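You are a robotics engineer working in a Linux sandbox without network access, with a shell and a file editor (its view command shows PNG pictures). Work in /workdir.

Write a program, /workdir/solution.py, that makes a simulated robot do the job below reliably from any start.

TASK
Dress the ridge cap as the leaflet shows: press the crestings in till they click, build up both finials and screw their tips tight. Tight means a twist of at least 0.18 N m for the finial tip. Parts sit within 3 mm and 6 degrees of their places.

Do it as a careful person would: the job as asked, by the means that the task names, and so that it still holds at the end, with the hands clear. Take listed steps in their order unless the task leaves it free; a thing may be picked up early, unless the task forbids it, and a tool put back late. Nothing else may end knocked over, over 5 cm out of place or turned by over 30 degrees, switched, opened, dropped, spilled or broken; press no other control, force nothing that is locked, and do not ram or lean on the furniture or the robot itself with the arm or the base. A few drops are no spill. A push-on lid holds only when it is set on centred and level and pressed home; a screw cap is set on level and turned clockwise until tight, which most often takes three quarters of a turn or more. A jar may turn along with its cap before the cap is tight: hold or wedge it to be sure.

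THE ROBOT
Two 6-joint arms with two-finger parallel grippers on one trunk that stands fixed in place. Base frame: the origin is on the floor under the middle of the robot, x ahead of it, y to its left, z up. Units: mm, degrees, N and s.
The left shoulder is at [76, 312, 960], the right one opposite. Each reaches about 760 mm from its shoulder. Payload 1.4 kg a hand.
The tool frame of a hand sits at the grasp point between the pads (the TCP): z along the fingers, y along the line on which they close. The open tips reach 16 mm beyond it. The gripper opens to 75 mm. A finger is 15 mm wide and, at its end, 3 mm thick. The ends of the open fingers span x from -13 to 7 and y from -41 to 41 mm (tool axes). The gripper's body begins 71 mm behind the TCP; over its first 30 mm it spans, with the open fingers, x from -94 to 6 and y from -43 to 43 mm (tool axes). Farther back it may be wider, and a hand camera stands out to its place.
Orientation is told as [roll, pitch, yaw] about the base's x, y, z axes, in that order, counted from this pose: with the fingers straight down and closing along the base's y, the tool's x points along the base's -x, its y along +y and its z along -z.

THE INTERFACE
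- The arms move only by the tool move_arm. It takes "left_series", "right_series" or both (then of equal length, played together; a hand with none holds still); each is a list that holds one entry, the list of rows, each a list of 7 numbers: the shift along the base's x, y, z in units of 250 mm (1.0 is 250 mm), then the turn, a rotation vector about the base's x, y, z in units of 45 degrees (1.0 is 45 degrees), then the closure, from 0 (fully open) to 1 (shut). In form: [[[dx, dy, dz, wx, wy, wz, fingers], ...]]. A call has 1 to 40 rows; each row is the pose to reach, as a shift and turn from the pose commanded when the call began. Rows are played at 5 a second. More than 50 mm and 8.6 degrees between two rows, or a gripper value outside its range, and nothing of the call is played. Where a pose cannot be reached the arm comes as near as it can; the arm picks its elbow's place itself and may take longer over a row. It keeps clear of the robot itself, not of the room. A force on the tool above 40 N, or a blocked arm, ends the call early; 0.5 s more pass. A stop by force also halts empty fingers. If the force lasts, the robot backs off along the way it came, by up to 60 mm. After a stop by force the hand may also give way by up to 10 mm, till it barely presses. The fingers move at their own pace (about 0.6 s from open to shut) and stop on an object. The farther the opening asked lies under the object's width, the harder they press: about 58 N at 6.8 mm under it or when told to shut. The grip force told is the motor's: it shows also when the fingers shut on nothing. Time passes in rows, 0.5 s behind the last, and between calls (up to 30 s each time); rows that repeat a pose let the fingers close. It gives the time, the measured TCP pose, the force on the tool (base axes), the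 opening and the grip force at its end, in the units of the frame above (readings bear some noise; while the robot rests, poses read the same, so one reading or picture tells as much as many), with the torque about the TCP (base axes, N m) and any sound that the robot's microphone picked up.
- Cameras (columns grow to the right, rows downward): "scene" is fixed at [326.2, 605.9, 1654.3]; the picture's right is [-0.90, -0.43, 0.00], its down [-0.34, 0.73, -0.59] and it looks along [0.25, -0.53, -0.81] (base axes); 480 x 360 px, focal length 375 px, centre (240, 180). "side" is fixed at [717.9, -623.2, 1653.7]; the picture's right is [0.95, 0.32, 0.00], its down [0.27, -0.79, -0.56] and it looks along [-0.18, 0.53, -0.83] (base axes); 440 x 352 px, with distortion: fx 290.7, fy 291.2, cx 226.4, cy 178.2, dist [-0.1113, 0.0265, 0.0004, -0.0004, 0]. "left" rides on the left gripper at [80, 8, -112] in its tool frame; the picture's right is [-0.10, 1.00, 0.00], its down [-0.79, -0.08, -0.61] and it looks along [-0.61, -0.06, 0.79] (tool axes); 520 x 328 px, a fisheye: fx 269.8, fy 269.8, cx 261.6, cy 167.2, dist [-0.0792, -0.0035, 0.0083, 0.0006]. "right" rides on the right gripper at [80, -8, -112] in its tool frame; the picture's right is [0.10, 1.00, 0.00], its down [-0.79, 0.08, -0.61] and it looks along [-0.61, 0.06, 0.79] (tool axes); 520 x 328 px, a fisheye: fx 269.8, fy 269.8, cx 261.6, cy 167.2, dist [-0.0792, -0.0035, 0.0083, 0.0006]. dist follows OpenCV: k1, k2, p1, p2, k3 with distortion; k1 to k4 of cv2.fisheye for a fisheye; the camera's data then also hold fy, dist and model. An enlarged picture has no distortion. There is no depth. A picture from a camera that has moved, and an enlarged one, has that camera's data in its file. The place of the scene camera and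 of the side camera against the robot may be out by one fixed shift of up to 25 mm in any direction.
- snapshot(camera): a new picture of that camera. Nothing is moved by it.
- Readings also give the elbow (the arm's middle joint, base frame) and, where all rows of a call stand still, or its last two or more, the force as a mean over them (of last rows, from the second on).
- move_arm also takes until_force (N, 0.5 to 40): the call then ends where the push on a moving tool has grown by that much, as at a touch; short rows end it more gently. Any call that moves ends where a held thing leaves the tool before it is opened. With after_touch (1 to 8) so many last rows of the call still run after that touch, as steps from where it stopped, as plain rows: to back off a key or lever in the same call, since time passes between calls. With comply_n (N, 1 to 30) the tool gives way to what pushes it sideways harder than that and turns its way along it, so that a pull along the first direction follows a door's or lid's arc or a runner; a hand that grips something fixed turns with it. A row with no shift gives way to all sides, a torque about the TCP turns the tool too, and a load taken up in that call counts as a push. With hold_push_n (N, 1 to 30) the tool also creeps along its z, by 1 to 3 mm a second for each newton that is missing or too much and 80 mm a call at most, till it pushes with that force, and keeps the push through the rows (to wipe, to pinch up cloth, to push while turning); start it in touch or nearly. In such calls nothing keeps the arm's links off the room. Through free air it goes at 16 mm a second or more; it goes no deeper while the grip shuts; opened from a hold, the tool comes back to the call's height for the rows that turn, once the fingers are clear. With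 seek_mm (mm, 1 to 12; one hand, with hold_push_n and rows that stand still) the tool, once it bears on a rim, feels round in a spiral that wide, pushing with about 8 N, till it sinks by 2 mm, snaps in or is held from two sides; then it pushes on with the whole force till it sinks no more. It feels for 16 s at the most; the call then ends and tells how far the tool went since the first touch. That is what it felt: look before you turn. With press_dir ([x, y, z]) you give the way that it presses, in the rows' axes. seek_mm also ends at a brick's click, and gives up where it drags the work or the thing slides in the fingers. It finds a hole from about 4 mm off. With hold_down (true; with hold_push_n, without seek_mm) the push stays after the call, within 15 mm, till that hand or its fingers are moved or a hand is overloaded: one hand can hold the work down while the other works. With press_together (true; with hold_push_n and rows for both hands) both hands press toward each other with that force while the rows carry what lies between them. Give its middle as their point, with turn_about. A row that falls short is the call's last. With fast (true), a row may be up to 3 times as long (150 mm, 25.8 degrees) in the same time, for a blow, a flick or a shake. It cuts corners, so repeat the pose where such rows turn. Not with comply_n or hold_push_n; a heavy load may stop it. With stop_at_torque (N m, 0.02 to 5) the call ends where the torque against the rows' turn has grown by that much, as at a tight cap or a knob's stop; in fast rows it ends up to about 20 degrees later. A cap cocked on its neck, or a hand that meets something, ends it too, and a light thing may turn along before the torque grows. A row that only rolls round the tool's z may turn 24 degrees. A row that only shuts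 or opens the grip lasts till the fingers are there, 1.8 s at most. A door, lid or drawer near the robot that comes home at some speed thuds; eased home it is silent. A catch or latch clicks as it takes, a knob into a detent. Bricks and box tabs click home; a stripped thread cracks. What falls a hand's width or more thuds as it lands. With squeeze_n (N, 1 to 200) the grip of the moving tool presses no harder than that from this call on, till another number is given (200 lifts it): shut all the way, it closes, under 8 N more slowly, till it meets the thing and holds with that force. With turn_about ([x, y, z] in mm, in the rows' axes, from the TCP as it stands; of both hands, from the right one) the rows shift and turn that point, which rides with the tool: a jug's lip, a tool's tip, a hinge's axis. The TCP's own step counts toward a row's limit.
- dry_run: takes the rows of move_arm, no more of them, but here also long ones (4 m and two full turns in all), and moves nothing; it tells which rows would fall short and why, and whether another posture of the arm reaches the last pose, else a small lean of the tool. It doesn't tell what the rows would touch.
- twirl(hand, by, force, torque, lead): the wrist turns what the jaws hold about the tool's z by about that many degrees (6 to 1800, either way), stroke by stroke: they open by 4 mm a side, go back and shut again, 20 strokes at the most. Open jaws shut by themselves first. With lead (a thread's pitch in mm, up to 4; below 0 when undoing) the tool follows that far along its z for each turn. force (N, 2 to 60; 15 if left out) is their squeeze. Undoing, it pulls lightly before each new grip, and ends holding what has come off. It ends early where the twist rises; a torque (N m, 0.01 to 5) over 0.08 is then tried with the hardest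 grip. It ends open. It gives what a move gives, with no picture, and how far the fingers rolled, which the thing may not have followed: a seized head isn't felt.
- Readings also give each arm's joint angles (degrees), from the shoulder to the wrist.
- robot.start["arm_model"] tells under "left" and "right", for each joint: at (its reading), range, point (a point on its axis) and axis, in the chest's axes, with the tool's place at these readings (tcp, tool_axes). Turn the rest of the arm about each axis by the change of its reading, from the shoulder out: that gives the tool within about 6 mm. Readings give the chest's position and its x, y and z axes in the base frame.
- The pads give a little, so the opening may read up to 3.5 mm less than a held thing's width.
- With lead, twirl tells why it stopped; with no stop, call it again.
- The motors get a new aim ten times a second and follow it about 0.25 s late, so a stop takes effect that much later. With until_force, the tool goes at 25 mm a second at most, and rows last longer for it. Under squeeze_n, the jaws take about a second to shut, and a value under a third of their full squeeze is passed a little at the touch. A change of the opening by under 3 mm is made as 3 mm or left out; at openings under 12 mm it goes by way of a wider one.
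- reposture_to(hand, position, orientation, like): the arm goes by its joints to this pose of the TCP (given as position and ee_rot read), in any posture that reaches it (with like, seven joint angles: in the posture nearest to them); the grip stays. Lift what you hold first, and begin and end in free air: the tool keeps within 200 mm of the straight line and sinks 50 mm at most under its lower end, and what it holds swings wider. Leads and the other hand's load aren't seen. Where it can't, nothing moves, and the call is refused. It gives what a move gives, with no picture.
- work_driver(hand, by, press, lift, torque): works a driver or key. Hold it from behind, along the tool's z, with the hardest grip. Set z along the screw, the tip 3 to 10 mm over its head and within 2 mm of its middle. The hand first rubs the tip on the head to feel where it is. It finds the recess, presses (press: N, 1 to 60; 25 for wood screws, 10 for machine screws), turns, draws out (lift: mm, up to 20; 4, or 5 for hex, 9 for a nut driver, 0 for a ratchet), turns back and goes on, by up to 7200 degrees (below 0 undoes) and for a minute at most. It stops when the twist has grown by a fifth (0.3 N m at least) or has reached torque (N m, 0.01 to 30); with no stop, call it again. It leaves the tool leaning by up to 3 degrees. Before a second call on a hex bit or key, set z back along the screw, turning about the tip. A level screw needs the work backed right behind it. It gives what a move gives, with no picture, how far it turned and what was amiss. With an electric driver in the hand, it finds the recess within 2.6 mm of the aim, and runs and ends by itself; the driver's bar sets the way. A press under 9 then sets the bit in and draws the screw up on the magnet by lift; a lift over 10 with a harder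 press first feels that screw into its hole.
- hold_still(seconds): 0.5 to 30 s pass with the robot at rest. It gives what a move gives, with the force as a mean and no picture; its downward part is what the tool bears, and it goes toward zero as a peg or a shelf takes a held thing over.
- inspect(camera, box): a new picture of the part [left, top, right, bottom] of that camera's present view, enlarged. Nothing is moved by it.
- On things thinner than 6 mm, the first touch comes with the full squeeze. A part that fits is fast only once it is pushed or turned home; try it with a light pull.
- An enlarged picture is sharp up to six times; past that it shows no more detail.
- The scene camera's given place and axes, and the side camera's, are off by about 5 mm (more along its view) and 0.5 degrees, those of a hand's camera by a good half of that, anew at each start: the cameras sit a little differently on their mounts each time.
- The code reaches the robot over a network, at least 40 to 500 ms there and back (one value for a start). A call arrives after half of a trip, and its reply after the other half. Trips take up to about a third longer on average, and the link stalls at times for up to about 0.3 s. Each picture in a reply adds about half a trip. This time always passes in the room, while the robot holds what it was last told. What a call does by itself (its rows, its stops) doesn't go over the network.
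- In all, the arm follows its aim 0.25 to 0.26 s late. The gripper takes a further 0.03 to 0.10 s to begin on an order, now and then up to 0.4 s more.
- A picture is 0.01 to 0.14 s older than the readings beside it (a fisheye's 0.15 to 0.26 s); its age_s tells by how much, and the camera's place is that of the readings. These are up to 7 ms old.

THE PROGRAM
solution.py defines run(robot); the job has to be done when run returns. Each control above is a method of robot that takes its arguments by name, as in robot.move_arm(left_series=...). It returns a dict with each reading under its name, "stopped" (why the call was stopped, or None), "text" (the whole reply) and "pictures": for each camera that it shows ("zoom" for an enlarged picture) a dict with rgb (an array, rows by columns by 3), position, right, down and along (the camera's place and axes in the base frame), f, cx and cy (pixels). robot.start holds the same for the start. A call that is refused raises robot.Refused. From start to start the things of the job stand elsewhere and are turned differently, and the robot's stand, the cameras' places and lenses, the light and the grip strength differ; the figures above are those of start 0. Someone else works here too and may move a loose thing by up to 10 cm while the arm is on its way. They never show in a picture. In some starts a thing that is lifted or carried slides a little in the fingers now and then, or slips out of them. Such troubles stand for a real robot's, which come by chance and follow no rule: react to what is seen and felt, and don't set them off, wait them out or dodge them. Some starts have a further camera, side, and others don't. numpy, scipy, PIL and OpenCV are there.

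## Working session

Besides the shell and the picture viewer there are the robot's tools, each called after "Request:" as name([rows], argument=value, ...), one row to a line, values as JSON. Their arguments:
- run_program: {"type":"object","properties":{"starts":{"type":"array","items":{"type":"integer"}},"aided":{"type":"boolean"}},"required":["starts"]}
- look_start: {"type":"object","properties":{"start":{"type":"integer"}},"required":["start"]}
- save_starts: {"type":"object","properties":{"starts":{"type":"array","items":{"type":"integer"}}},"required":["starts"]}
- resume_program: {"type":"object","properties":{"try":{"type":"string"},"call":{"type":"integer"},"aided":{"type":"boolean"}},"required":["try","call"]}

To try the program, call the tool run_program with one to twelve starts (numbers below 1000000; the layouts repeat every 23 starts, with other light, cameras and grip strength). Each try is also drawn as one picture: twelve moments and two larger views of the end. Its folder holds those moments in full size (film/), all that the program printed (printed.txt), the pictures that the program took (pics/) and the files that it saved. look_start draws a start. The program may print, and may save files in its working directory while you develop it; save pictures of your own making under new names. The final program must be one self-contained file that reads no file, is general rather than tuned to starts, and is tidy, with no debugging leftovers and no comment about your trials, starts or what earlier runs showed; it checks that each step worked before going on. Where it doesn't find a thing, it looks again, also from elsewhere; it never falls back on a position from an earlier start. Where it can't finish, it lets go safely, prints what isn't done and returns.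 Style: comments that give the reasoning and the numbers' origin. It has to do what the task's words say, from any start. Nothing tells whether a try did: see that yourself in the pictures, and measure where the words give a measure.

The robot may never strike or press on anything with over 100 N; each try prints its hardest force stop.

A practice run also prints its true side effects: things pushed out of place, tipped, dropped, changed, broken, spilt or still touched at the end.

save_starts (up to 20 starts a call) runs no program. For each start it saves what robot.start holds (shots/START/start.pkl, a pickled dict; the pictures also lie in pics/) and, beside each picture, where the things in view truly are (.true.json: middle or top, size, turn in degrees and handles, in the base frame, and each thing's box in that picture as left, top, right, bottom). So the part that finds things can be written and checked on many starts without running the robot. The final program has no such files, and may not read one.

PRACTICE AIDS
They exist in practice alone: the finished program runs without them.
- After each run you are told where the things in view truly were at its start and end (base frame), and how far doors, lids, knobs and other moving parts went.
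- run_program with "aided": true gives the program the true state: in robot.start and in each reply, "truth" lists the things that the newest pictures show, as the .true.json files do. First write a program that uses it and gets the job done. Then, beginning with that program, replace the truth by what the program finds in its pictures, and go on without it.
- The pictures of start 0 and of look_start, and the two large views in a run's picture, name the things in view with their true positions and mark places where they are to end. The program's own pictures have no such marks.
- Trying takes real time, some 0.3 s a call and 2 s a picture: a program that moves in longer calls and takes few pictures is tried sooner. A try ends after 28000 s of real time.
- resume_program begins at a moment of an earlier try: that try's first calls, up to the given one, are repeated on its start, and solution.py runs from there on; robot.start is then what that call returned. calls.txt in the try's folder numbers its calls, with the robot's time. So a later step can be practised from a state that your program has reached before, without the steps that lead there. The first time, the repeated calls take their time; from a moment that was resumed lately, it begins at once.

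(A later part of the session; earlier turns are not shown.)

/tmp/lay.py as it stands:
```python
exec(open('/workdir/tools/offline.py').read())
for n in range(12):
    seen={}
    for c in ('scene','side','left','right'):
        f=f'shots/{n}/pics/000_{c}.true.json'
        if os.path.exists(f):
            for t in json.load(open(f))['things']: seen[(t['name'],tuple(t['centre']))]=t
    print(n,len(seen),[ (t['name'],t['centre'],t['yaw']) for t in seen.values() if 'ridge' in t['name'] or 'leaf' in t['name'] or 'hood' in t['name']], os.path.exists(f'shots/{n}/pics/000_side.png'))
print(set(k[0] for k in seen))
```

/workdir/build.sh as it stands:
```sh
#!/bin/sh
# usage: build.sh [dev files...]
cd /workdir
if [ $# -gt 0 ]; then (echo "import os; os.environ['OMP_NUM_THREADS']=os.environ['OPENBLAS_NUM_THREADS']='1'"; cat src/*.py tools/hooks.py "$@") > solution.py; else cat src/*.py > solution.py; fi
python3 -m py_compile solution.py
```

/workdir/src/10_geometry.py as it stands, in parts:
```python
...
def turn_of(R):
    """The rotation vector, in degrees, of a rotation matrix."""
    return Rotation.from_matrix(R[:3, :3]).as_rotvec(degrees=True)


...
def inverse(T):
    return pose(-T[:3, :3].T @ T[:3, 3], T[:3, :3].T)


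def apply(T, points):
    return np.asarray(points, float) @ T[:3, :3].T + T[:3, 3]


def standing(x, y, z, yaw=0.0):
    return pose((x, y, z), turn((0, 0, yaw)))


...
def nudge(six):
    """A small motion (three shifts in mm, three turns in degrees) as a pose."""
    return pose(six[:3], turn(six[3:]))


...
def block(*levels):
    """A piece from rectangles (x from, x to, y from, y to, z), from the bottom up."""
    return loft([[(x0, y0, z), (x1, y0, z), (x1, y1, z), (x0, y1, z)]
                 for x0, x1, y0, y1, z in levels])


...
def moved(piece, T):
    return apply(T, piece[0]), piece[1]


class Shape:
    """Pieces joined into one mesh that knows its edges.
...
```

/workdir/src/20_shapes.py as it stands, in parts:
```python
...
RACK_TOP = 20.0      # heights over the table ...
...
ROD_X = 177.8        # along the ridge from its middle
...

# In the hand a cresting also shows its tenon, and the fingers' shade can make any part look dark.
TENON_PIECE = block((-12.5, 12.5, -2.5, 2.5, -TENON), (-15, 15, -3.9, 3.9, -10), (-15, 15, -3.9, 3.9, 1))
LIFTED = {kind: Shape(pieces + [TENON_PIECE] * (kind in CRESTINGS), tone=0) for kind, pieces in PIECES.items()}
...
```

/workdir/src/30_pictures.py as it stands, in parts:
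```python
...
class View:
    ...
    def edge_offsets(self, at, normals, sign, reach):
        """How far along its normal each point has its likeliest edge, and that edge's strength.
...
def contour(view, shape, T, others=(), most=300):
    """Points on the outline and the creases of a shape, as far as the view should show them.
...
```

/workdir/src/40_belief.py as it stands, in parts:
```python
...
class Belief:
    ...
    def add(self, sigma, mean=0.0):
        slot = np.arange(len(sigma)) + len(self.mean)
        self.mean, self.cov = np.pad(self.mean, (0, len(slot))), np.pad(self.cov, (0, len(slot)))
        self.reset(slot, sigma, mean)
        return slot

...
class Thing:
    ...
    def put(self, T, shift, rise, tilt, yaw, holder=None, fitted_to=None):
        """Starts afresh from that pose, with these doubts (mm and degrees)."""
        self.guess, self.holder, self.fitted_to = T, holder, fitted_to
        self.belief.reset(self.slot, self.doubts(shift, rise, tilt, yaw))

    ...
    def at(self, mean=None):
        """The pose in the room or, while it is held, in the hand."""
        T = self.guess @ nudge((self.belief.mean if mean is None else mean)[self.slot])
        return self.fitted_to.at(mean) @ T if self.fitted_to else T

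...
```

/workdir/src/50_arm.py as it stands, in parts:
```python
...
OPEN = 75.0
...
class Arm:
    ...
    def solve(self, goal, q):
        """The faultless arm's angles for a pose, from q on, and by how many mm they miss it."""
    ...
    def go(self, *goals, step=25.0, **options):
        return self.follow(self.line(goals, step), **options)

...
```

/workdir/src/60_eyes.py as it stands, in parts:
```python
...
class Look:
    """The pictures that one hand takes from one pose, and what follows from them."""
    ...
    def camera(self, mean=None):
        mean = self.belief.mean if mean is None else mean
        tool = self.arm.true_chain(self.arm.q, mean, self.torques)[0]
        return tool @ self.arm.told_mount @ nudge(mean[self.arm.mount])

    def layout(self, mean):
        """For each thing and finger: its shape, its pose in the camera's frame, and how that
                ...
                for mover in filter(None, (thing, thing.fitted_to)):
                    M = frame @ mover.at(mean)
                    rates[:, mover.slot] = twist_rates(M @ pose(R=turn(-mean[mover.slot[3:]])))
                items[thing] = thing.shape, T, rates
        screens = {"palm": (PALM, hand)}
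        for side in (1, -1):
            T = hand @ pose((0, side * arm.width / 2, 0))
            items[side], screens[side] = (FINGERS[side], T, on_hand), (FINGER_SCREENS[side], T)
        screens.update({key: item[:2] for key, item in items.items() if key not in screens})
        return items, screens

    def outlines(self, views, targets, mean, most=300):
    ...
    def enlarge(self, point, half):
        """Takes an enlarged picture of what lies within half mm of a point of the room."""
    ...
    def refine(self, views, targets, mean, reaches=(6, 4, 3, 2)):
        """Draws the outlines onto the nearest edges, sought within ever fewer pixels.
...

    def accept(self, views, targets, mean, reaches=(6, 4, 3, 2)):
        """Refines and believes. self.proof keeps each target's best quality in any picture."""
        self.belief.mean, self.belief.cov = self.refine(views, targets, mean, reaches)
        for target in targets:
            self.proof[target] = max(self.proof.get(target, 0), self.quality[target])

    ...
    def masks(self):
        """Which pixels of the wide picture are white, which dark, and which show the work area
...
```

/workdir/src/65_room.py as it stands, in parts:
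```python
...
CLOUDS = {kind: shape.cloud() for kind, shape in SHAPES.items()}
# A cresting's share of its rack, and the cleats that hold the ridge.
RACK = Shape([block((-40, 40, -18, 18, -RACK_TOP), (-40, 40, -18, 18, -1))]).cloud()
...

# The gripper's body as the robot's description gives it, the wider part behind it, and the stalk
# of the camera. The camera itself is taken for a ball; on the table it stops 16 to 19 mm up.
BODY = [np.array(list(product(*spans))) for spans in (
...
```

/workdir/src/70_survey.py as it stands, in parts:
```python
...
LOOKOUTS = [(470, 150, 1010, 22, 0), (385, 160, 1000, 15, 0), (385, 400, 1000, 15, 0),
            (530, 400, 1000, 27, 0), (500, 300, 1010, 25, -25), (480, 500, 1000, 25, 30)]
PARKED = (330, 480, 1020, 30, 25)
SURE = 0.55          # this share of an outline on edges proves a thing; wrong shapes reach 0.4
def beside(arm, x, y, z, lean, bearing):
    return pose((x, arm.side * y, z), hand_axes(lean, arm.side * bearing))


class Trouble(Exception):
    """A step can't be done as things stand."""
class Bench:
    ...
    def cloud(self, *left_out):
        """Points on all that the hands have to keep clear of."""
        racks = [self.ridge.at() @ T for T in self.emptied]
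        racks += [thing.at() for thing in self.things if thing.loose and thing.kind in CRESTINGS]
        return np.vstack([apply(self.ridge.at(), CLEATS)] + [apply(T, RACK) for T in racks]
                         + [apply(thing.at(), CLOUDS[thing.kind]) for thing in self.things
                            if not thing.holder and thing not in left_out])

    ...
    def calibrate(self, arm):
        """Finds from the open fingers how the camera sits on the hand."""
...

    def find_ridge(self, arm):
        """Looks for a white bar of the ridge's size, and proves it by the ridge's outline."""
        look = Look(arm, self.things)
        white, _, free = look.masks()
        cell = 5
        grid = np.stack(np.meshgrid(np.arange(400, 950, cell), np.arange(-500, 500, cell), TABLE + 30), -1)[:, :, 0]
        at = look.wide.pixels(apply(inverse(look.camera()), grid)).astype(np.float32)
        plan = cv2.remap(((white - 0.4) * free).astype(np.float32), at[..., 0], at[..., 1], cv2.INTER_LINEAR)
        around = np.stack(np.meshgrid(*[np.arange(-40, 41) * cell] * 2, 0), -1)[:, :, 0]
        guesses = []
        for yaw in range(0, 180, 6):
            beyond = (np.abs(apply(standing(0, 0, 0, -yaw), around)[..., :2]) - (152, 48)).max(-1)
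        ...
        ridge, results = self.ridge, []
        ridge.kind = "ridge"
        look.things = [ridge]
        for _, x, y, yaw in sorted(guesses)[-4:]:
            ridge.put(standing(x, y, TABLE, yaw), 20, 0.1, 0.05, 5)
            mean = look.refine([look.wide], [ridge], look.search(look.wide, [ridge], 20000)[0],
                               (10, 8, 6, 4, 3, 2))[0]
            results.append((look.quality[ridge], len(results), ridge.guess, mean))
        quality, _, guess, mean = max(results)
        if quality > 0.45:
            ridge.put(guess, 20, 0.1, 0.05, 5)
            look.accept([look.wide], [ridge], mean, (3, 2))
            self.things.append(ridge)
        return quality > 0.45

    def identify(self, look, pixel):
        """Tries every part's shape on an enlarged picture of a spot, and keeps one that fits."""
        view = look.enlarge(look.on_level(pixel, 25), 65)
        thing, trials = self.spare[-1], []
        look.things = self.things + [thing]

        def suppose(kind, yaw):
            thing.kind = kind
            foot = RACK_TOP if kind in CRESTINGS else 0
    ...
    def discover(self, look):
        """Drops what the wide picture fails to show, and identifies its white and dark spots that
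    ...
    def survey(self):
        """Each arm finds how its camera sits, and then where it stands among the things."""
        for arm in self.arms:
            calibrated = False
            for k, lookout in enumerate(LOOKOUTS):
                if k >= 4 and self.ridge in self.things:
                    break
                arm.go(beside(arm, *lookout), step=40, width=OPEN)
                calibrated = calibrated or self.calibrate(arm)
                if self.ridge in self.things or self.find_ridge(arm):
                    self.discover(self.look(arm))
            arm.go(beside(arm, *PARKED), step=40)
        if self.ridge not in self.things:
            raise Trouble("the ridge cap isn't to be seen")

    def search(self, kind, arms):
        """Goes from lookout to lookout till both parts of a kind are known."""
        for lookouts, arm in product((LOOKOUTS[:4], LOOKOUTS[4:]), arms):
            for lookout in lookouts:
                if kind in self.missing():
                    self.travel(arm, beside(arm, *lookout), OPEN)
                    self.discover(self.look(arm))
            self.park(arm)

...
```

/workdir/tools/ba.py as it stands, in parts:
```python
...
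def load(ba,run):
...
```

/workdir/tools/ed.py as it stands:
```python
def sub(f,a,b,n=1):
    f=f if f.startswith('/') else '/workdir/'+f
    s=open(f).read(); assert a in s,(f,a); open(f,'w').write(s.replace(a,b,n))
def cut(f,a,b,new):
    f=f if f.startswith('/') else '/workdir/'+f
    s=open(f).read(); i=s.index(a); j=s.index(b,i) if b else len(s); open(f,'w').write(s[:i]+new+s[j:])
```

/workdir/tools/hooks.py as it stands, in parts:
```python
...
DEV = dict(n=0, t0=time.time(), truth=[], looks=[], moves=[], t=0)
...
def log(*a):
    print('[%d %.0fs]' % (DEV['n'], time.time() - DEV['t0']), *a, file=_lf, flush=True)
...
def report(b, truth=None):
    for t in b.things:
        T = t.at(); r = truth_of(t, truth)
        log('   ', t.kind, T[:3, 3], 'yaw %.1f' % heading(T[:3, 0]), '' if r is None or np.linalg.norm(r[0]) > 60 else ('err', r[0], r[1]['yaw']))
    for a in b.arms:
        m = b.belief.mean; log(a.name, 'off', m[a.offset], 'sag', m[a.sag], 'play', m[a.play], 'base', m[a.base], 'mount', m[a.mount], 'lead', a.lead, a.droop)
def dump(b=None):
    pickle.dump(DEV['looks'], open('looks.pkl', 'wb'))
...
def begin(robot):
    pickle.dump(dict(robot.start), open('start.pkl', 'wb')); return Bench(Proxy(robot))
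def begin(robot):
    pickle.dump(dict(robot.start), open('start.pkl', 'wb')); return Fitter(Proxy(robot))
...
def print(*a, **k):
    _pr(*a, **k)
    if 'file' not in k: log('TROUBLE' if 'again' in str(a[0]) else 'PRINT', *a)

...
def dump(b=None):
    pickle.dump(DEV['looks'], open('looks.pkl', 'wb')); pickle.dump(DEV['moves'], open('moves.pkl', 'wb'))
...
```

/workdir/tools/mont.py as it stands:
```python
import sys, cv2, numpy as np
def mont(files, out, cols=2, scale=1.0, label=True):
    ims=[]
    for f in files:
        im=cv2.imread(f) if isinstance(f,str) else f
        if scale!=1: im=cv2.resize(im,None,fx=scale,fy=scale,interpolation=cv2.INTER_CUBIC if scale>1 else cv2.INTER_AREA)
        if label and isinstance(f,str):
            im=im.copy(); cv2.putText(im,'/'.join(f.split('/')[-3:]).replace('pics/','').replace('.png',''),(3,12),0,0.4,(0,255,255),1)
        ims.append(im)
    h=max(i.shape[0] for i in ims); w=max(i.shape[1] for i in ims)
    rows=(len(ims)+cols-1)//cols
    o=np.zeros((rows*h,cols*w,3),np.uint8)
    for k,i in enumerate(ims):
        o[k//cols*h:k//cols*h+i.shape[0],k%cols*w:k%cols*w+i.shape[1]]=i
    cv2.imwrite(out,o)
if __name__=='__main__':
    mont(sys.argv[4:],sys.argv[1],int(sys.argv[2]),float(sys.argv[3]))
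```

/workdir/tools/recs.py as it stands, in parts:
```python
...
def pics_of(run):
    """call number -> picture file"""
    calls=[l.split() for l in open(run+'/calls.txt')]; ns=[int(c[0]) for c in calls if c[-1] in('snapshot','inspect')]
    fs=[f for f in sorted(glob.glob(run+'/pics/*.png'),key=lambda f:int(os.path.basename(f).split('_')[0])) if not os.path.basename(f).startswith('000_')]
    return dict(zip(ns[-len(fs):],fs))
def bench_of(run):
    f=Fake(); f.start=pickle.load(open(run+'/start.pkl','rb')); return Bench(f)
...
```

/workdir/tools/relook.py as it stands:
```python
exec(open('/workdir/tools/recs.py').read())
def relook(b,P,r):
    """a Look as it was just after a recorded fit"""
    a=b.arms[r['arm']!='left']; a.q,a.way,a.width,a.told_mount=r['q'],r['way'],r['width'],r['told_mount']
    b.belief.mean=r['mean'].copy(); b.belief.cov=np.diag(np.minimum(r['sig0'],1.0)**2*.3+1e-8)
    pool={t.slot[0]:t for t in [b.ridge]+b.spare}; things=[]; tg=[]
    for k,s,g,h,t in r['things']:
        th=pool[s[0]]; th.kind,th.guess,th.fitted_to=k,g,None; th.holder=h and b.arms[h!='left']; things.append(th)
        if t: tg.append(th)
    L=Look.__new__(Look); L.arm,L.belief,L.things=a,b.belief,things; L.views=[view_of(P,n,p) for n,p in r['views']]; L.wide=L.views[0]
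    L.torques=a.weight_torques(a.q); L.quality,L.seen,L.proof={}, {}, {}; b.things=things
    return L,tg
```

```bash
cd /workdir && cat > /tmp/t2.py <<'E'
exec(open('/workdir/tools/relook.py').read())
import time
for run in sys.argv[1:]:
    run='/workdir/runs/'+run; b=bench_of(run); P=pics_of(run); R=pickle.load(open(run+'/looks.pkl','rb'))
    prior=b.belief.cov.copy()
    r=[r for r in R if 'ridge' in r['quality']][0]
    L,tg=relook(b,P,r); a=L.arm; ridge=tg[0]
    got=inverse(ridge.at())@L.camera()
    # reference: final belief
    last=[x for x in R if x['arm']==r['arm']][12]; m=last['mean'].copy(); m[a.wander]=0; m[a.sway]=0
    g=[t for t in last['things'] if t[0]=='ridge'][0]; ref=inverse(g[2]@nudge(m[g[1]]))@L.camera(m)
    b.belief.mean=r['mean0'].copy(); b.belief.cov=np.diag(r['sig0']**2+1e-8); out=[]
    base=b.belief.mean.copy(); rng=np.random.default_rng(1); g0=ridge.guess; t0=time.time()
    for k in range(12):
        ridge.guess=g0@standing(*rng.normal(0,8,2),0,rng.normal(0,2))
        mean=L.refine([L.wide],[ridge],L.search(L.wide,[ridge],20000)[0],(10,8,6,4,3,2))[0]
        C=inverse(ridge.at(mean))@L.camera(mean); out.append((L.quality[ridge],np.linalg.norm(turn_of(C@inverse(ref))),(C-ref)[2,3]))
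    print(run[-11:],'got %.2f %.1f dz%.0f |'%(r['quality']['ridge'],np.linalg.norm(turn_of(got@inverse(ref))),(got-ref)[2,3]),' '.join('%.0f/%.1f/%.0f'%(100*q,d,z) for q,d,z in sorted(out)[::-1]),'%.0fs'%(time.time()-t0),flush=True)
E
(python3 /tmp/t2.py 043_start25 043_start23 043_start31 043_start7 043_start33 & python3 /tmp/t2.py 042_start8 043_start27 043_start34 043_start29 042_start10; wait)
```

```text
043_start25 got 0.62 1.4 dz8 | 69/1.4/8 63/1.8/8 63/1.6/9 62/1.4/8 62/1.5/9 61/1.6/8 60/1.5/7 59/2.4/4 59/2.1/10 58/1.4/9 56/2.0/8 55/1.9/10 2s
/042_start8 got 0.60 1.3 dz4 | 61/1.3/3 61/1.2/3 61/1.5/5 60/1.5/4 60/0.8/-0 60/1.5/3 60/1.7/4 60/0.9/4 59/1.4/3 59/1.6/3 59/1.2/4 58/1.1/3 2s
043_start23 got 0.64 1.0 dz-9 | 67/0.7/-7 64/1.1/-9 64/1.0/-9 63/1.0/-9 62/1.0/-8 61/1.2/-10 61/1.1/-9 61/1.1/-9 61/0.9/-8 59/1.3/-9 58/1.3/-10 53/2.1/-14 2s
043_start27 got 0.70 0.6 dz2 | 71/0.3/-1 69/0.2/1 69/0.7/3 68/1.2/3 68/0.7/2 68/0.6/2 68/0.6/2 68/1.1/4 68/1.4/4 68/1.1/3 67/1.0/4 67/0.9/3 2s
043_start34 got 0.71 1.2 dz4 | 73/1.2/3 73/1.1/4 72/1.3/4 72/1.0/4 71/1.5/5 71/0.9/1 71/1.3/5 70/1.5/5 70/1.4/4 70/1.5/5 67/1.8/4 64/1.9/5 2s
043_start31 got 0.62 1.5 dz5 | 62/1.4/4 62/1.5/4 62/1.5/4 62/1.6/5 62/1.2/4 61/1.8/4 61/1.7/4 61/2.0/5 60/1.7/5 60/1.5/5 60/1.5/4 59/1.5/-0 2s
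043_start29 got 0.70 0.3 dz-3 | 73/0.3/-3 72/0.3/-3 72/0.3/-2 72/0.5/-3 72/0.2/-1 72/0.3/-3 72/0.4/-4 72/0.4/-3 71/0.5/-3 71/0.4/-3 70/0.8/-6 70/0.2/-2 2s
/043_start7 got 0.62 1.1 dz-8 | 64/0.8/-6 62/1.0/-8 62/1.0/-8 62/0.9/-7 62/1.2/-8 62/1.0/-7 62/1.1/-8 62/1.1/-9 61/1.2/-9 61/1.1/-8 60/1.6/-6 59/1.7/-12 2s
042_start10 got 0.65 0.7 dz-5 | 67/0.5/-4 67/0.6/-5 67/0.6/-5 66/0.7/-5 66/0.5/-4 66/0.6/-5 63/0.8/-6 62/0.8/-6 62/0.9/-6 59/1.7/-7 58/1.6/-7 56/1.4/-10 2s
043_start33 got 0.65 0.8 dz-5 | 67/0.4/-3 67/0.4/-3 66/0.6/-4 65/0.8/-5 65/0.7/-4 65/1.5/-8 65/0.8/-5 65/0.6/-4 65/1.1/-5 65/0.5/-4 64/0.5/-4 64/0.3/-3 2s
```

```bash
cd /workdir && cat > /tmp/t2.py <<'E'
exec(open('/workdir/tools/relook.py').read())
import time
for run in sys.argv[1:]:
    run='/workdir/runs/'+run; b=bench_of(run); P=pics_of(run); R=pickle.load(open(run+'/looks.pkl','rb'))
    r=[r for r in R if 'ridge' in r['quality']][0]
    L,tg=relook(b,P,r); a=L.arm; ridge=tg[0]
    got=inverse(ridge.at())@L.camera()
    last=[x for x in R if x['arm']==r['arm']][40]; m=last['mean'].copy(); m[a.wander]=0; m[a.sway]=0
    g=[t for t in last['things'] if t[0]=='ridge'][0]; ref=inverse(g[2]@nudge(m[g[1]]))@L.camera(m)
    b.belief.mean=r['mean0'].copy(); b.belief.cov=np.diag(r['sig0']**2+1e-8); out=[]; t0=time.time()
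    for seed in range(3):
        rng=np.random.default_rng(seed)
        best,cov=L.refine([L.wide],[ridge],r['mean'],(2,)); bq=L.quality[ridge]
        # only what the picture decides: the part of the posterior that differs from the prior
        for k in range(60):
            d=np.linalg.cholesky(cov)@rng.normal(size=len(best))
            rates=L.layout(best)[0][ridge][2]; G=cov@rates.T@np.linalg.inv(rates@cov@rates.T)
            mean=best+G@(rates@d)*rng.choice([3,6,10])
            mean,c=L.refine([L.wide],[ridge],mean,(4,3,2,2))
            if L.quality[ridge]>bq: best,cov,bq=mean,c,L.quality[ridge]
        C=inverse(ridge.at(best))@L.camera(best); out.append((bq,np.linalg.norm(turn_of(C@inverse(ref))),(C-ref)[2,3]))
    b.belief.mean=best
    im=L.wide.rgb[...,::-1].copy(); k=3; im=cv2.resize(im,None,fx=k,fy=k,interpolation=cv2.INTER_CUBIC)
    for v,t,o,_ in L.outlines([L.wide],[ridge],best):
        off,st=v.edge_offsets(o.at,o.normals,o.sign,3)
        for p,aa,bb in zip(o.at,off,st): cv2.circle(im,tuple(np.round(((p+.5)*k-.5)*8).astype(int)),8,(0,200,0) if abs(aa)<1.1 and bb>1 else (0,0,255),-1,cv2.LINE_AA,3)
    cv2.imwrite('/workdir/v/r_%s.png'%run.split('start')[1],im[100:560,150:1000])
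    print(run[-11:],'got %.2f %.1f dz%.0f |'%(r['quality']['ridge'],np.linalg.norm(turn_of(got@inverse(ref))),(got-ref)[2,3]),' '.join('%.0f/%.1f/%.0f'%(100*q,d,z) for q,d,z in sorted(out)[::-1]),'%.0fs'%(time.time()-t0),flush=True)
E
(python3 /tmp/t2.py 043_start25 043_start23 043_start31 043_start7 043_start33 & python3 /tmp/t2.py 042_start8 043_start27 043_start34 043_start29 042_start10; wait); python3 tools/mont.py v/m.png 1 1 v/r_25.png v/r_31.png
```

```text
/042_start8 got 0.60 2.1 dz7 | 67/1.3/6 67/1.0/12 65/1.3/8 3s
043_start27 got 0.70 1.4 dz7 | 71/1.1/6 71/1.1/6 70/1.1/7 3s
043_start34 got 0.71 1.0 dz4 | 74/0.8/4 74/1.1/4 73/1.0/4 3s
043_start29 got 0.70 0.5 dz-5 | 73/0.4/-3 72/0.4/-3 72/0.4/-4 4s
042_start10 got 0.65 1.1 dz-6 | 68/1.3/-8 68/1.4/-6 66/1.2/-7 4sTraceback (most recent call last):
  File "/tmp/t2.py", line 8, in <module>
    last=[x for x in R if x['arm']==r['arm']][40]; m=last['mean'].copy(); m[a.wander]=0; m[a.sway]=0
         ~~~~~~~~~~~~~~~~~~~~~~~~~~~~~~~~~~~~^^^^
IndexError: list index out of range
[ WARN:0@0.007] global loadsave.cpp:275 findDecoder imread_('v/r_25.png'): can't open/read file: check file path/integrity
Traceback (most recent call last):
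  File "/workdir/tools/mont.py", line 17, in <module>
    mont(sys.argv[4:],sys.argv[1],int(sys.argv[2]),float(sys.argv[3]))
    ~~~~^^^^^^^^^^^^^^^^^^^^^^^^^^^^^^^^^^^^^^^^^^^^^^^^^^^^^^^^^^^^^^
  File "/workdir/tools/mont.py", line 8, in mont
    im=im.copy(); cv2.putText(im,'/'.join(f.split('/')[-3:]).replace('pics/','').replace('.png',''),(3,12),0,0.4,(0,255,255),1)
       ^^^^^^^
AttributeError: 'NoneType' object has no attribute 'copy'
```

View /workdir/v/m.png

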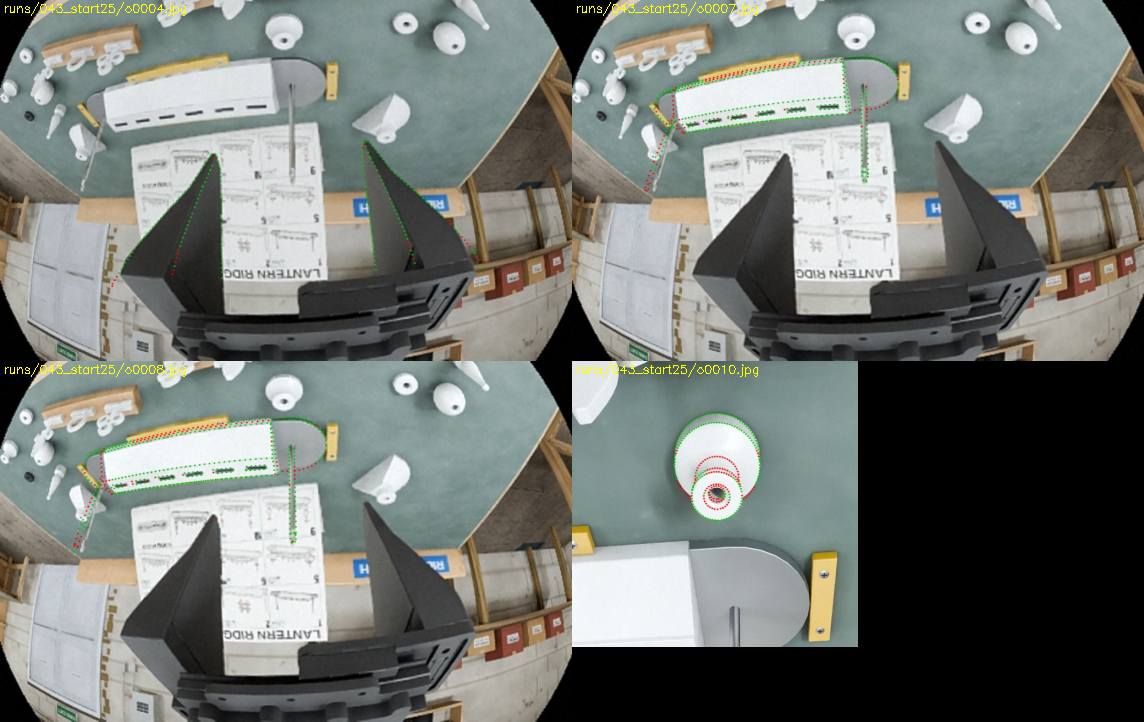

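```bash
cd /workdir && sed -i "s/==r\['arm'\]\]\[40\]/==r['arm']][:41][-1]/" /tmp/t2.py && (python3 /tmp/t2.py 043_start25 043_start23 & python3 /tmp/t2.py 043_start31 043_start7 043_start33; wait); python3 tools/mont.py v/m.png 1 1 v/r_25.png v/r_31.png
```

```text
043_start25 got 0.62 2.2 dz12 | 74/1.9/17 72/2.2/15 71/2.2/15 3s
043_start31 got 0.62 2.2 dz8 | 67/1.4/7 67/1.5/7 65/1.9/7 4s
043_start23 got 0.64 1.7 dz-11 | 67/1.9/-9 66/1.8/-13 64/1.8/-11 3s
/043_start7 got 0.62 1.6 dz-9 | 68/1.4/-9 67/1.5/-10 66/1.5/-11 3s
043_start33 got 0.65 1.0 dz-5 | 67/1.5/-4 66/0.9/-4 66/1.0/-6 3s
```

View /workdir/v/m.png

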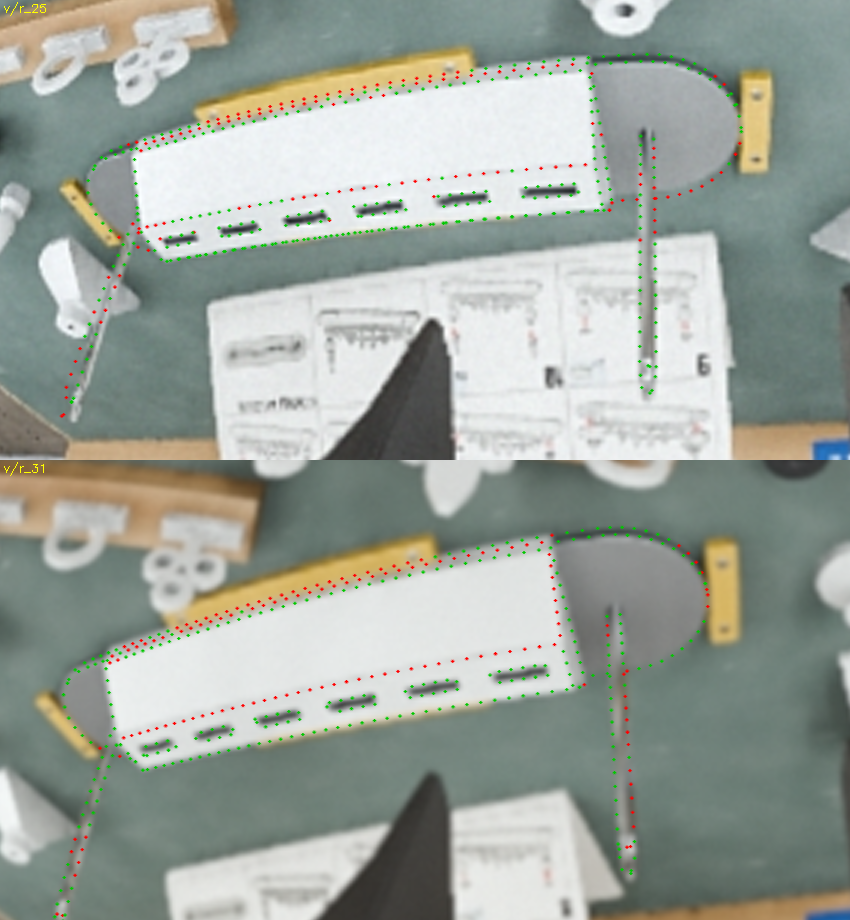

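```bash
cd /workdir && cat > /tmp/q2.py <<'E'
import re,glob,sys,numpy as np
for f in sorted(sum([glob.glob('/workdir/runs/%s*/log.txt'%a) for a in sys.argv[1:]],[])):
    Q=[]; seen=set()
    for l in open(f):
        m=re.search(r'fit (\w) \[(\d+)\] d \[(.*?)\] \[(.*?)\] (.*)',l)
        if m and m[2] not in seen and str(int(m[2])) and 'ridge' in l:
            seen.add(m[2]); a=np.array([(float(x),float(y)) for x,y in re.findall(r':(\S+)/(\d+)',m[5])])
            if str(int(m[2])-1) in seen: continue
            Q.append((a[:,0]@a[:,1]/a[:,1].sum(),int(a[:,1].sum()),int(m[2]),np.linalg.norm([float(x) for x in m[3].split()])))
    Q.sort(); print(f.split('/')[3].replace('_start','/'),len(Q),'med %.2f'%Q[len(Q)//2][0],' '.join('%.2f/%d@%d(%.0f)'%q for q in Q[:6]))
E
python3 /tmp/q2.py 042 043
```

```text
042/10 158 med 0.69 0.56/696@824(1) 0.60/487@869(1) 0.60/731@481(0) 0.61/699@820(1) 0.61/784@573(0) 0.61/733@799(1)
042/11 170 med 0.70 0.53/374@1077(0) 0.60/444@758(1) 0.62/530@1057(0) 0.62/568@928(0) 0.62/448@1046(1) 0.63/747@950(0)
042/28 161 med 0.71 0.63/669@492(0) 0.63/692@808(0) 0.63/471@523(2) 0.63/661@488(1) 0.64/823@484(2) 0.64/487@581(0)
042/6 160 med 0.72 0.60/528@1033(1) 0.61/560@943(1) 0.62/585@403(0) 0.62/599@409(0) 0.63/638@1046(2) 0.63/540@1037(0)
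042/7 98 med 0.69 0.58/906@63(6) 0.59/310@615(0) 0.60/418@424(4) 0.60/717@307(0) 0.61/593@219(1) 0.62/324@610(1)
042/8 155 med 0.70 0.55/542@436(2) 0.58/672@837(0) 0.58/662@841(0) 0.59/887@68(7) 0.60/345@7(10) 0.62/547@576(1)
043/23 169 med 0.67 0.51/323@431(0) 0.56/608@441(2) 0.58/310@437(0) 0.58/322@425(0) 0.58/327@418(0) 0.59/752@792(1)
043/24 174 med 0.70 0.48/909@295(1) 0.55/936@299(1) 0.59/776@833(1) 0.61/418@1111(0) 0.62/641@415(1) 0.62/863@472(1)
043/25 63 med 0.56 0.14/298@453(0) 0.22/212@333(1) 0.31/247@402(2) 0.33/220@425(4) 0.40/336@457(2) 0.41/270@411(2)
043/26 182 med 0.73 0.64/456@562(1) 0.65/330@416(0) 0.65/752@820(0) 0.66/784@56(6) 0.66/737@863(1) 0.66/664@829(0)
043/27 186 med 0.73 0.63/67@528(1) 0.64/321@710(0) 0.66/740@878(0) 0.66/797@328(1) 0.66/647@1021(0) 0.66/580@762(1)
043/29 180 med 0.72 0.45/315@517(0) 0.50/316@513(0) 0.50/605@1198(1) 0.50/856@260(1) 0.51/612@1346(1) 0.52/313@507(0)
043/30 164 med 0.72 0.43/589@924(0) 0.54/892@63(6) 0.59/576@1101(2) 0.60/418@131(1) 0.62/630@1085(0) 0.62/576@1136(1)
043/31 176 med 0.70 0.59/678@900(1) 0.59/661@982(1) 0.60/45@490(1) 0.61/699@889(0) 0.61/433@727(0) 0.62/493@619(1)
043/32 164 med 0.72 0.60/39@503(1) 0.62/560@813(0) 0.62/550@817(0) 0.64/450@600(1) 0.64/447@146(1) 0.64/594@155(1)
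043/33 185 med 0.65 0.41/624@1068(0) 0.46/737@241(1) 0.48/727@563(0) 0.50/585@226(1) 0.51/455@672(1) 0.52/521@851(1)
043/34 164 med 0.74 0.49/604@987(0) 0.54/602@1005(0) 0.59/587@211(1) 0.64/126@723(1) 0.67/407@134(1) 0.67/403@884(1)
043/7 168 med 0.70 0.28/574@980(0) 0.58/586@1131(1) 0.59/374@489(1) 0.59/727@284(0) 0.60/604@195(1) 0.60/547@1115(1)
```

```bash
cd /workdir && for p in 7:980 33:1068 33:241 30:924 29:260; do s=${p%:*}; n=${p#*:}; grep -A1 "fit . \[$n\]" runs/043_start$s/log.txt | sed 's/  */ /g' | cut -c1-200 | head -3; awk -v n=$n '$1>=n-2 && $1<=n' runs/043_start$s/calls.txt | tr '\n' '|'; echo; done; python3 tools/mont.py v/m.png 2 0.55 runs/043_start7/o0980.jpg runs/043_start33/o1068.jpg runs/043_start33/o0241.jpg runs/043_start30/o0924.jpg
```

```text
[980 1692s] fit l [980] d [-0.01 -0.01 0. ] [ 0.01 -0. 0. ] ridge:0.60/10 tip:0.30/272 collar:0.24/230 globe:0.26/62
[980 1692s] tip h 3.8 ridge [657.63 -51.93 740.55] TRUE [670.0, 128.0, 946.0] yaw 36.0 tilt 0 z [906.0, 985.0] err [-11.91 -2.35 -1.16]
978 1215.8 s move_arm|979 1215.9 s snapshot|980 1216.3 s inspect|
[1068 2122s] fit l [1068] d [ 0.02 -0.07 0.08] [-0.02 0.06 -0.05] ridge:0.50/8 globe:0.25/113 tip:0.51/273 collar:0.37/230
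[1068 2122s] tip h 3.3 ridge [653.23 -61.39 740.11] TRUE [670.0, 128.0, 944.0] yaw 48.0 tilt 0 z [905.0, 984.0] err [-13.51 -11.57 -0.38]
1066 1781.4 s move_arm|1067 1781.9 s snapshot|1068 1782.8 s inspect|
[241 441s] fit l [241] d [-0.75 0.07 -0.32] [ 0.06 0.07 -0.01] ridge:0.74/173 hood:0.81/28 globe:0.81/37 lily:0.26/166 clover:0.17/179 lily:0.55/145 hood:0.96/9
[242 442s] fit l [242] d [-0.03 -0.1 -0.03] [ 0.01 -0. 0.01] ridge:0.42/99 lily:0.37/201 clover:0.38/223 lily:0.75/16
239 364.6 s move_arm|240 366.0 s move_arm|241 366.5 s snapshot|
[924 1649s] fit l [924] d [-0.01 -0.01 -0. ] [-0. -0.01 0. ] ridge:0.75/16 globe:0.59/70 tip:0.41/273 collar:0.37/230
[924 1649s] tip h 5.5 ridge [655.06 -58.65 740.42] TRUE [671.0, 128.0, 947.0] yaw -20.0 tilt 0 z [907.0, 986.0] err [-12.98 -9.38 -0.57]
922 1292.8 s move_arm|923 1293.0 s snapshot|924 1293.6 s inspect|
[260 426s] fit r [260] d [ 0.39 -0.4 -0.14] [ 0.02 -0.07 -0.1 ] ridge:0.66/166 hood:0.84/40 lily:0.35/143 clover:0.61/119 clover:0.42/162 lily:0.24/156 hood:0.84/70
[261 427s] fit r [261] d [-0.02 -0.02 0.04] [-0. -0.02 0. ] ridge:0.42/139 clover:0.61/219 lily:0.56/190
258 326.4 s move_arm|259 327.6 s move_arm|260 327.9 s snapshot|
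```

View /workdir/v/m.png

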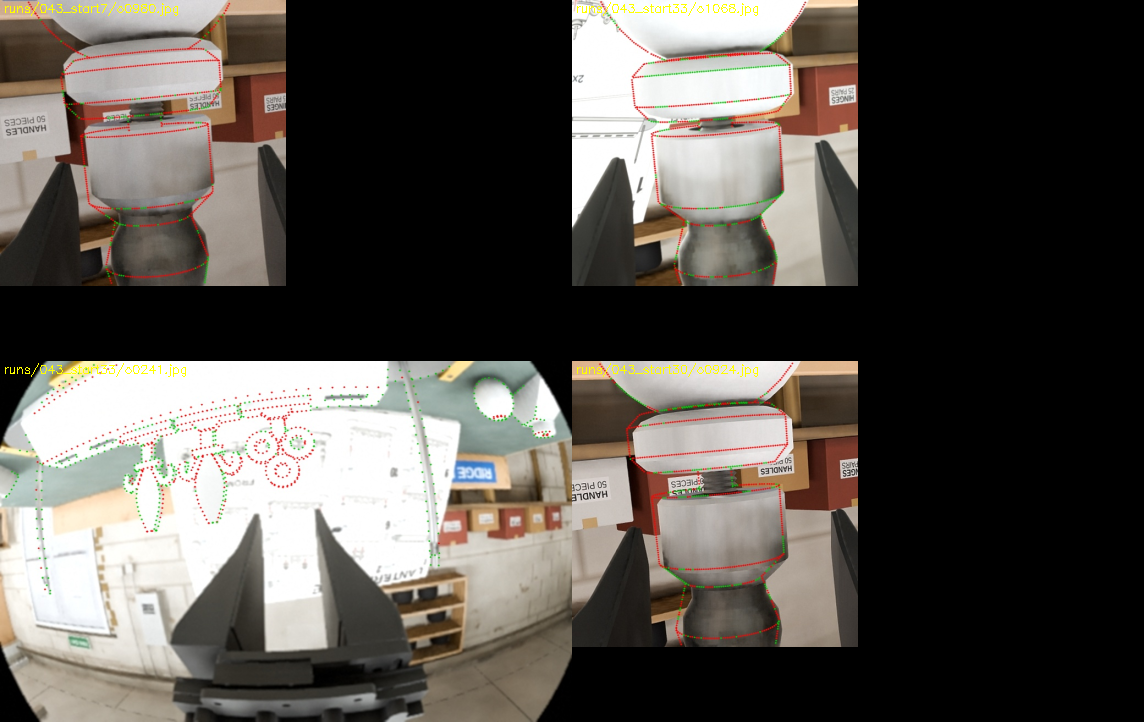

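```bash
cd /workdir && cat > /tmp/q2.py <<'E'
import re,glob,sys,numpy as np
for f in sorted(sum([glob.glob('/workdir/runs/%s*/log.txt'%a) for a in sys.argv[1:]],[])):
    Q=[]; W={int(l.split()[0]) for l in open(f.replace('log.txt','calls.txt')) if 'snapshot' in l}
    for l in open(f):
        m=re.search(r'fit (\w) \[(\d+)\].* ridge:(\S+)/(\d+)',l)
        if m and int(m[2]) in W and int(m[4])>100: Q.append((float(m[3]),int(m[4]),int(m[2])))
    Q.sort(); print(f.split('/')[3].replace('_start','/'),len(Q),' '.join('%.2f@%d'%(q[0],q[2]) for q in Q[:4]),end=' | ')
E
python3 /tmp/q2.py 042 043
cat > /tmp/t3.py <<'E'
exec(open('/workdir/tools/relook.py').read())
ims=[]
for run in ('043_start34','043_start26'):
  run='/workdir/runs/'+run; b=bench_of(run); P=pics_of(run); R=pickle.load(open(run+'/looks.pkl','rb'))
  r=[r for r in R if r['quality'].get('ridge',0)>.6 and r['views'][0][1].get('model')=='fisheye' and r['arm']=='right'][3 if '34' in run else 0]
  L,tg=relook(b,P,r); T=inverse(L.camera())@b.ridge.at(); s=np.sign(inverse(T)[1,3]); v=L.wide; k=3
  im=cv2.resize(v.rgb[...,::-1],None,fx=k,fy=k,interpolation=cv2.INTER_CUBIC)
  sh=Shape([block((-76,76,*sorted((s*56.5,s*73)),0),(-76,76,*sorted((s*56.5,s*73)),8))]); o=contour(v,sh,T)
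  for p in o.at: cv2.circle(im,tuple(np.round(((p+.5)*k-.5)*8).astype(int)),8,(0,0,255),-1,cv2.LINE_AA,3)
  c=(o.at.mean(0)*k).astype(int); ims.append(im[max(c[1]-110,0):c[1]+110,max(c[0]-330,0):c[0]+330])
mont(ims,'/workdir/v/m.png',1)
E
python3 /tmp/t3.py
```

```text
042/10 102 0.30@824 0.38@820 0.40@481 0.41@573 | 042/11 100 0.51@894 0.52@785 0.53@905 0.54@961 | 042/28 110 0.48@845 0.49@492 0.50@814 0.50@808 | 042/6 92 0.53@809 0.55@709 0.57@897 0.60@617 | 042/7 73 0.49@63 0.57@301 0.59@294 0.59@467 | 042/8 104 0.42@837 0.43@841 0.48@939 0.49@943 | 043/23 105 0.44@845 0.49@839 0.50@785 0.50@792 | 043/24 115 0.37@1099 0.43@795 0.43@572 0.43@489 | 043/25 63 0.14@453 0.22@333 0.31@402 0.33@425 | 043/26 98 0.46@820 0.51@829 0.51@764 0.51@783 | 043/27 117 0.50@1053 0.52@962 0.52@874 0.52@878 | 043/29 96 0.44@838 0.51@644 0.52@611 0.56@462 | 043/30 97 0.46@63 0.53@457 0.54@750 0.55@1069 | 043/31 108 0.41@900 0.46@982 0.46@889 0.48@925 | 043/32 103 0.41@817 0.44@813 0.47@769 0.49@526 | 043/33 104 0.25@902 0.31@906 0.41@300 0.43@563 | 043/34 101 0.54@282 0.55@578 0.55@868 0.55@762 | 043/7 93 0.48@675 0.49@603 0.49@468 0.50@732 | 
```

View /workdir/v/m.png

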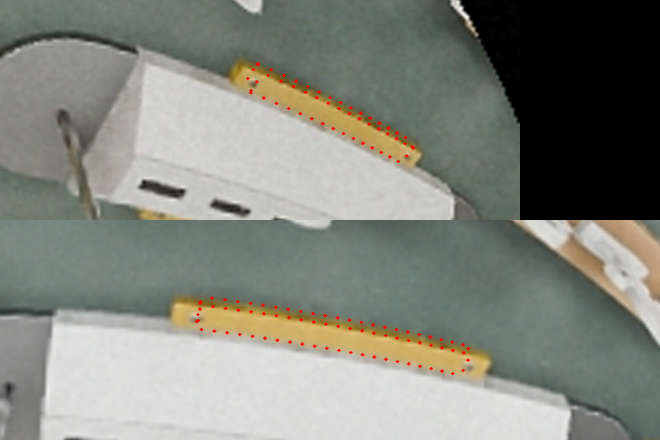

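```bash
cd /workdir && PYTHONPATH=tools python3 - <<'E'
from ed import *
sub('src/60_eyes.py','''    def accept(self, views, targets, mean, reaches=(6, 4, 3, 2)):
''','''    def shake(self, views, thing, rounds=50):
        """Refines from many starts round the best fit so far, and returns the best one. Edges that
        run side by side can hold a single fit some degrees off."""
        random = np.random.default_rng(0)
        best, start = -1, self.belief.mean
        for _ in range(rounds):
            result = self.refine(views, [thing], start)
            if self.quality[thing] > best:
                best, (mean, cov) = self.quality[thing], result
            rates = self.layout(mean)[0][thing][2]
            jolt = np.linalg.solve(np.linalg.cholesky(rates @ cov @ rates.T).T, random.normal(size=6))
            start = mean + cov @ rates.T @ jolt * 4 * 10 ** random.uniform()
        return mean

    def accept(self, views, targets, mean, reaches=(6, 4, 3, 2)):
''')
sub('src/60_eyes.py','''        screens.update({key: item[:2] for key, item in items.items() if key not in screens})
''','''        screens.update({key: item[:2] for key, item in items.items() if key not in screens})
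        screens.update({"cleats": (CLEATS, items[thing][1]) for thing in self.things if thing.kind == "ridge"})
''')
sub('src/20_shapes.py','''
# In the hand a cresting also''','''# The four bars on the table between which the ridge lies.
CLEATS = Shape([moved(block(*[(-length, length, near, near + 15, z) for z in (0, 12)]), standing(0, 0, 0, yaw))
                for length, near, yaws in ((90, 55.6, (0, 180)), (35, 232.5, (90, 270))) for yaw in yaws])

# In the hand a cresting also''')
cut('src/65_room.py',"# A cresting's share of its rack","\n# The gripper's body",'''CLOUDS["cleats"] = CLEATS.cloud(6)
# A cresting's share of its rack.
CLOUDS["rack"] = Shape([block((-40, 40, -18, 18, -RACK_TOP), (-40, 40, -18, 18, -1))]).cloud()
''')
sub('src/70_survey.py','''[apply(self.ridge.at(), CLEATS)] + [apply(T, RACK) for T in racks]''','''[apply(self.ridge.at(), CLOUDS["cleats"])] + [apply(T, CLOUDS["rack"]) for T in racks]''')
sub('tools/lay.py','CLEATS','CLOUDS["cleats"]'); sub('tools/lay.py',',RACK)',',CLOUDS["rack"])')
cut('src/70_survey.py','    def find_ridge(self, arm):','        white, _, free = look.masks()','''    def find_ridge(self, look):
        """Looks for a white bar of the ridge's size, and returns the belief's mean for the best fit
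        of the ridge's outline to it."""
''')
cut('src/70_survey.py','        quality, _, guess, mean = max(results)','    def identify(','''        _, _, guess, mean = max(results)
        ridge.put(guess, 20, 0.1, 0.05, 5)
        return mean

    def take_bearings(self, arm):
        """Fits an arm that knows little of its errors to the ridge, with both rods enlarged."""
        look, ridge = Look(arm, self.things), self.ridge
        before = self.belief.mean
        if ridge in self.things:
            mean = look.search(look.wide, [thing for thing in self.things if not thing.holder], 20000)[0]
        else:
            mean = self.find_ridge(look)
        self.belief.mean = look.refine([look.wide], [ridge], mean)[0]
        for x in (-ROD_X, ROD_X):
            look.enlarge(apply(ridge.at(), (x, 0, 85)), 110)
        mean = look.shake(look.views, ridge)
        look.refine(look.views, [ridge], mean, (2,))
        if look.quality[ridge] < SURE:
            self.belief.mean = before
            return False
        look.accept(look.views, [ridge], mean, (3, 2))
        self.things[:] = [ridge] + [thing for thing in self.things if thing is not ridge]
        return True

''')
cut('src/70_survey.py','            calibrated = False\n','    def search(self, kind','''            calibrated = oriented = False
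            for k, lookout in enumerate(LOOKOUTS):
                if k >= 4 and oriented:
                    break
                arm.go(beside(arm, *lookout), step=40, width=OPEN)
                calibrated = calibrated or self.calibrate(arm)
                oriented = oriented or self.take_bearings(arm)
                if oriented:
                    self.discover(self.look(arm))
            arm.go(beside(arm, *PARKED), step=40)
            if not oriented:
                raise Trouble("the ridge cap isn't to be seen")

''')
E
cat > tools/x2.py <<'E'
def run(robot):
  try:
    b = begin(robot); b.survey(); report(b, DEV['truth0'])
  except Exception: log(traceback.format_exc())
  finally: dump()
E
./build.sh tools/x2.py; sed -i "s/sh=Shape(.*; o=contour/sh=CLEATS; o=contour/" /tmp/t3.py; sed -i "s/c=(o.at.mean(0)\*k).astype(int); ims.append(.*/ims.append(im[:520,200:1400])/" /tmp/t3.py; python3 /tmp/t3.py
```

```text
(no output)
```

View /workdir/v/m.png

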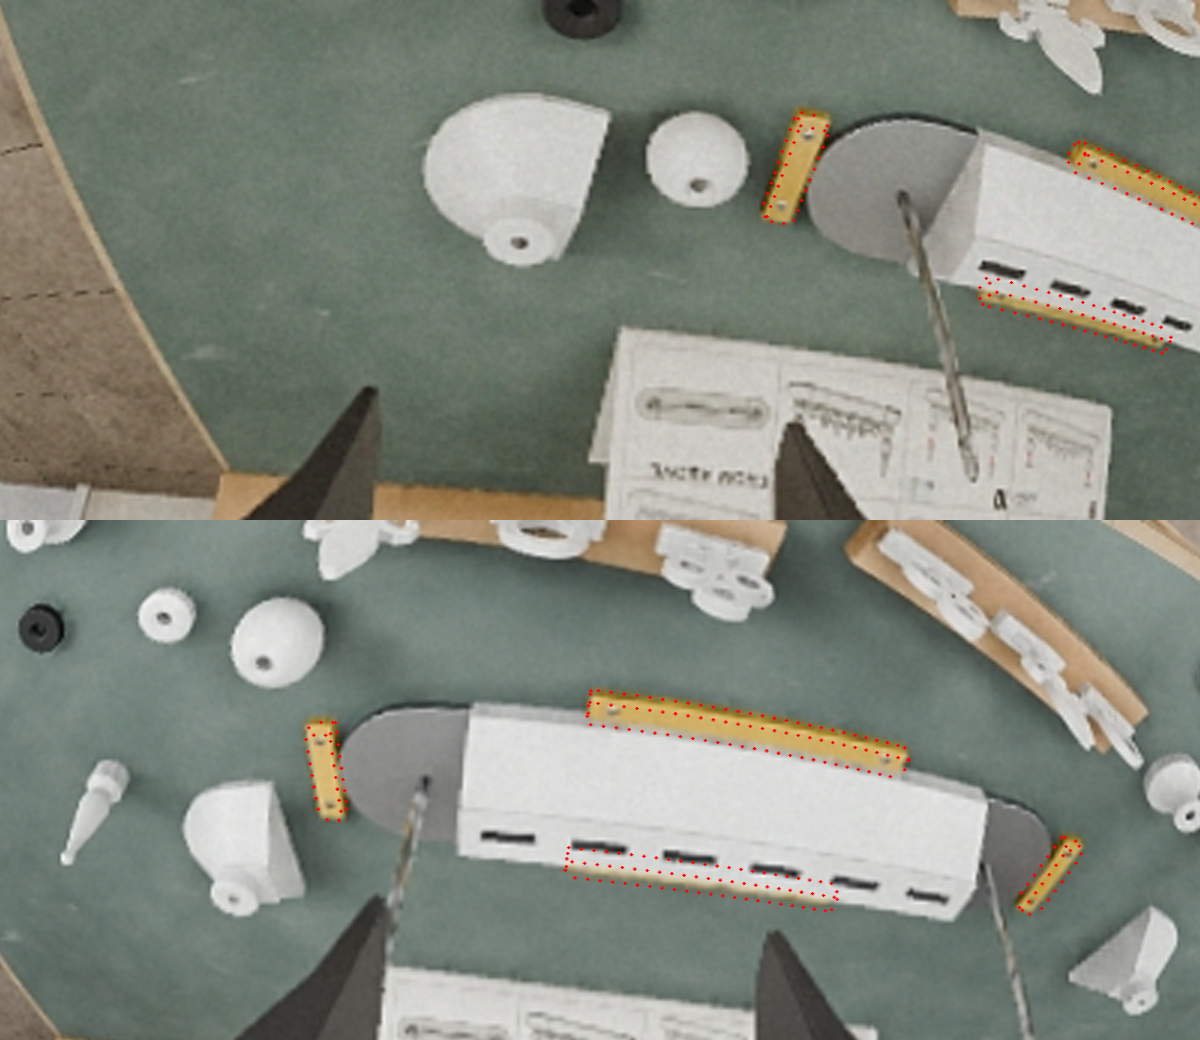

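```bash
cd /workdir && PYTHONPATH=tools python3 - <<'E'
from ed import *
cut('src/20_shapes.py','CLEATS = Shape(','\n\n# In the hand a cresting','''CLEATS = Shape([moved(block(*[(-length, length, near, near + 15, z) for z in (0, top)]), standing(0, 0, 0, yaw))
                for length, near, top, first in ((90, 55.6, 12, 0), (35, 232.5, 7, 90)) for yaw in (first, first + 180)])''')
E
./build.sh tools/x2.py
```

```text
(no output)
```

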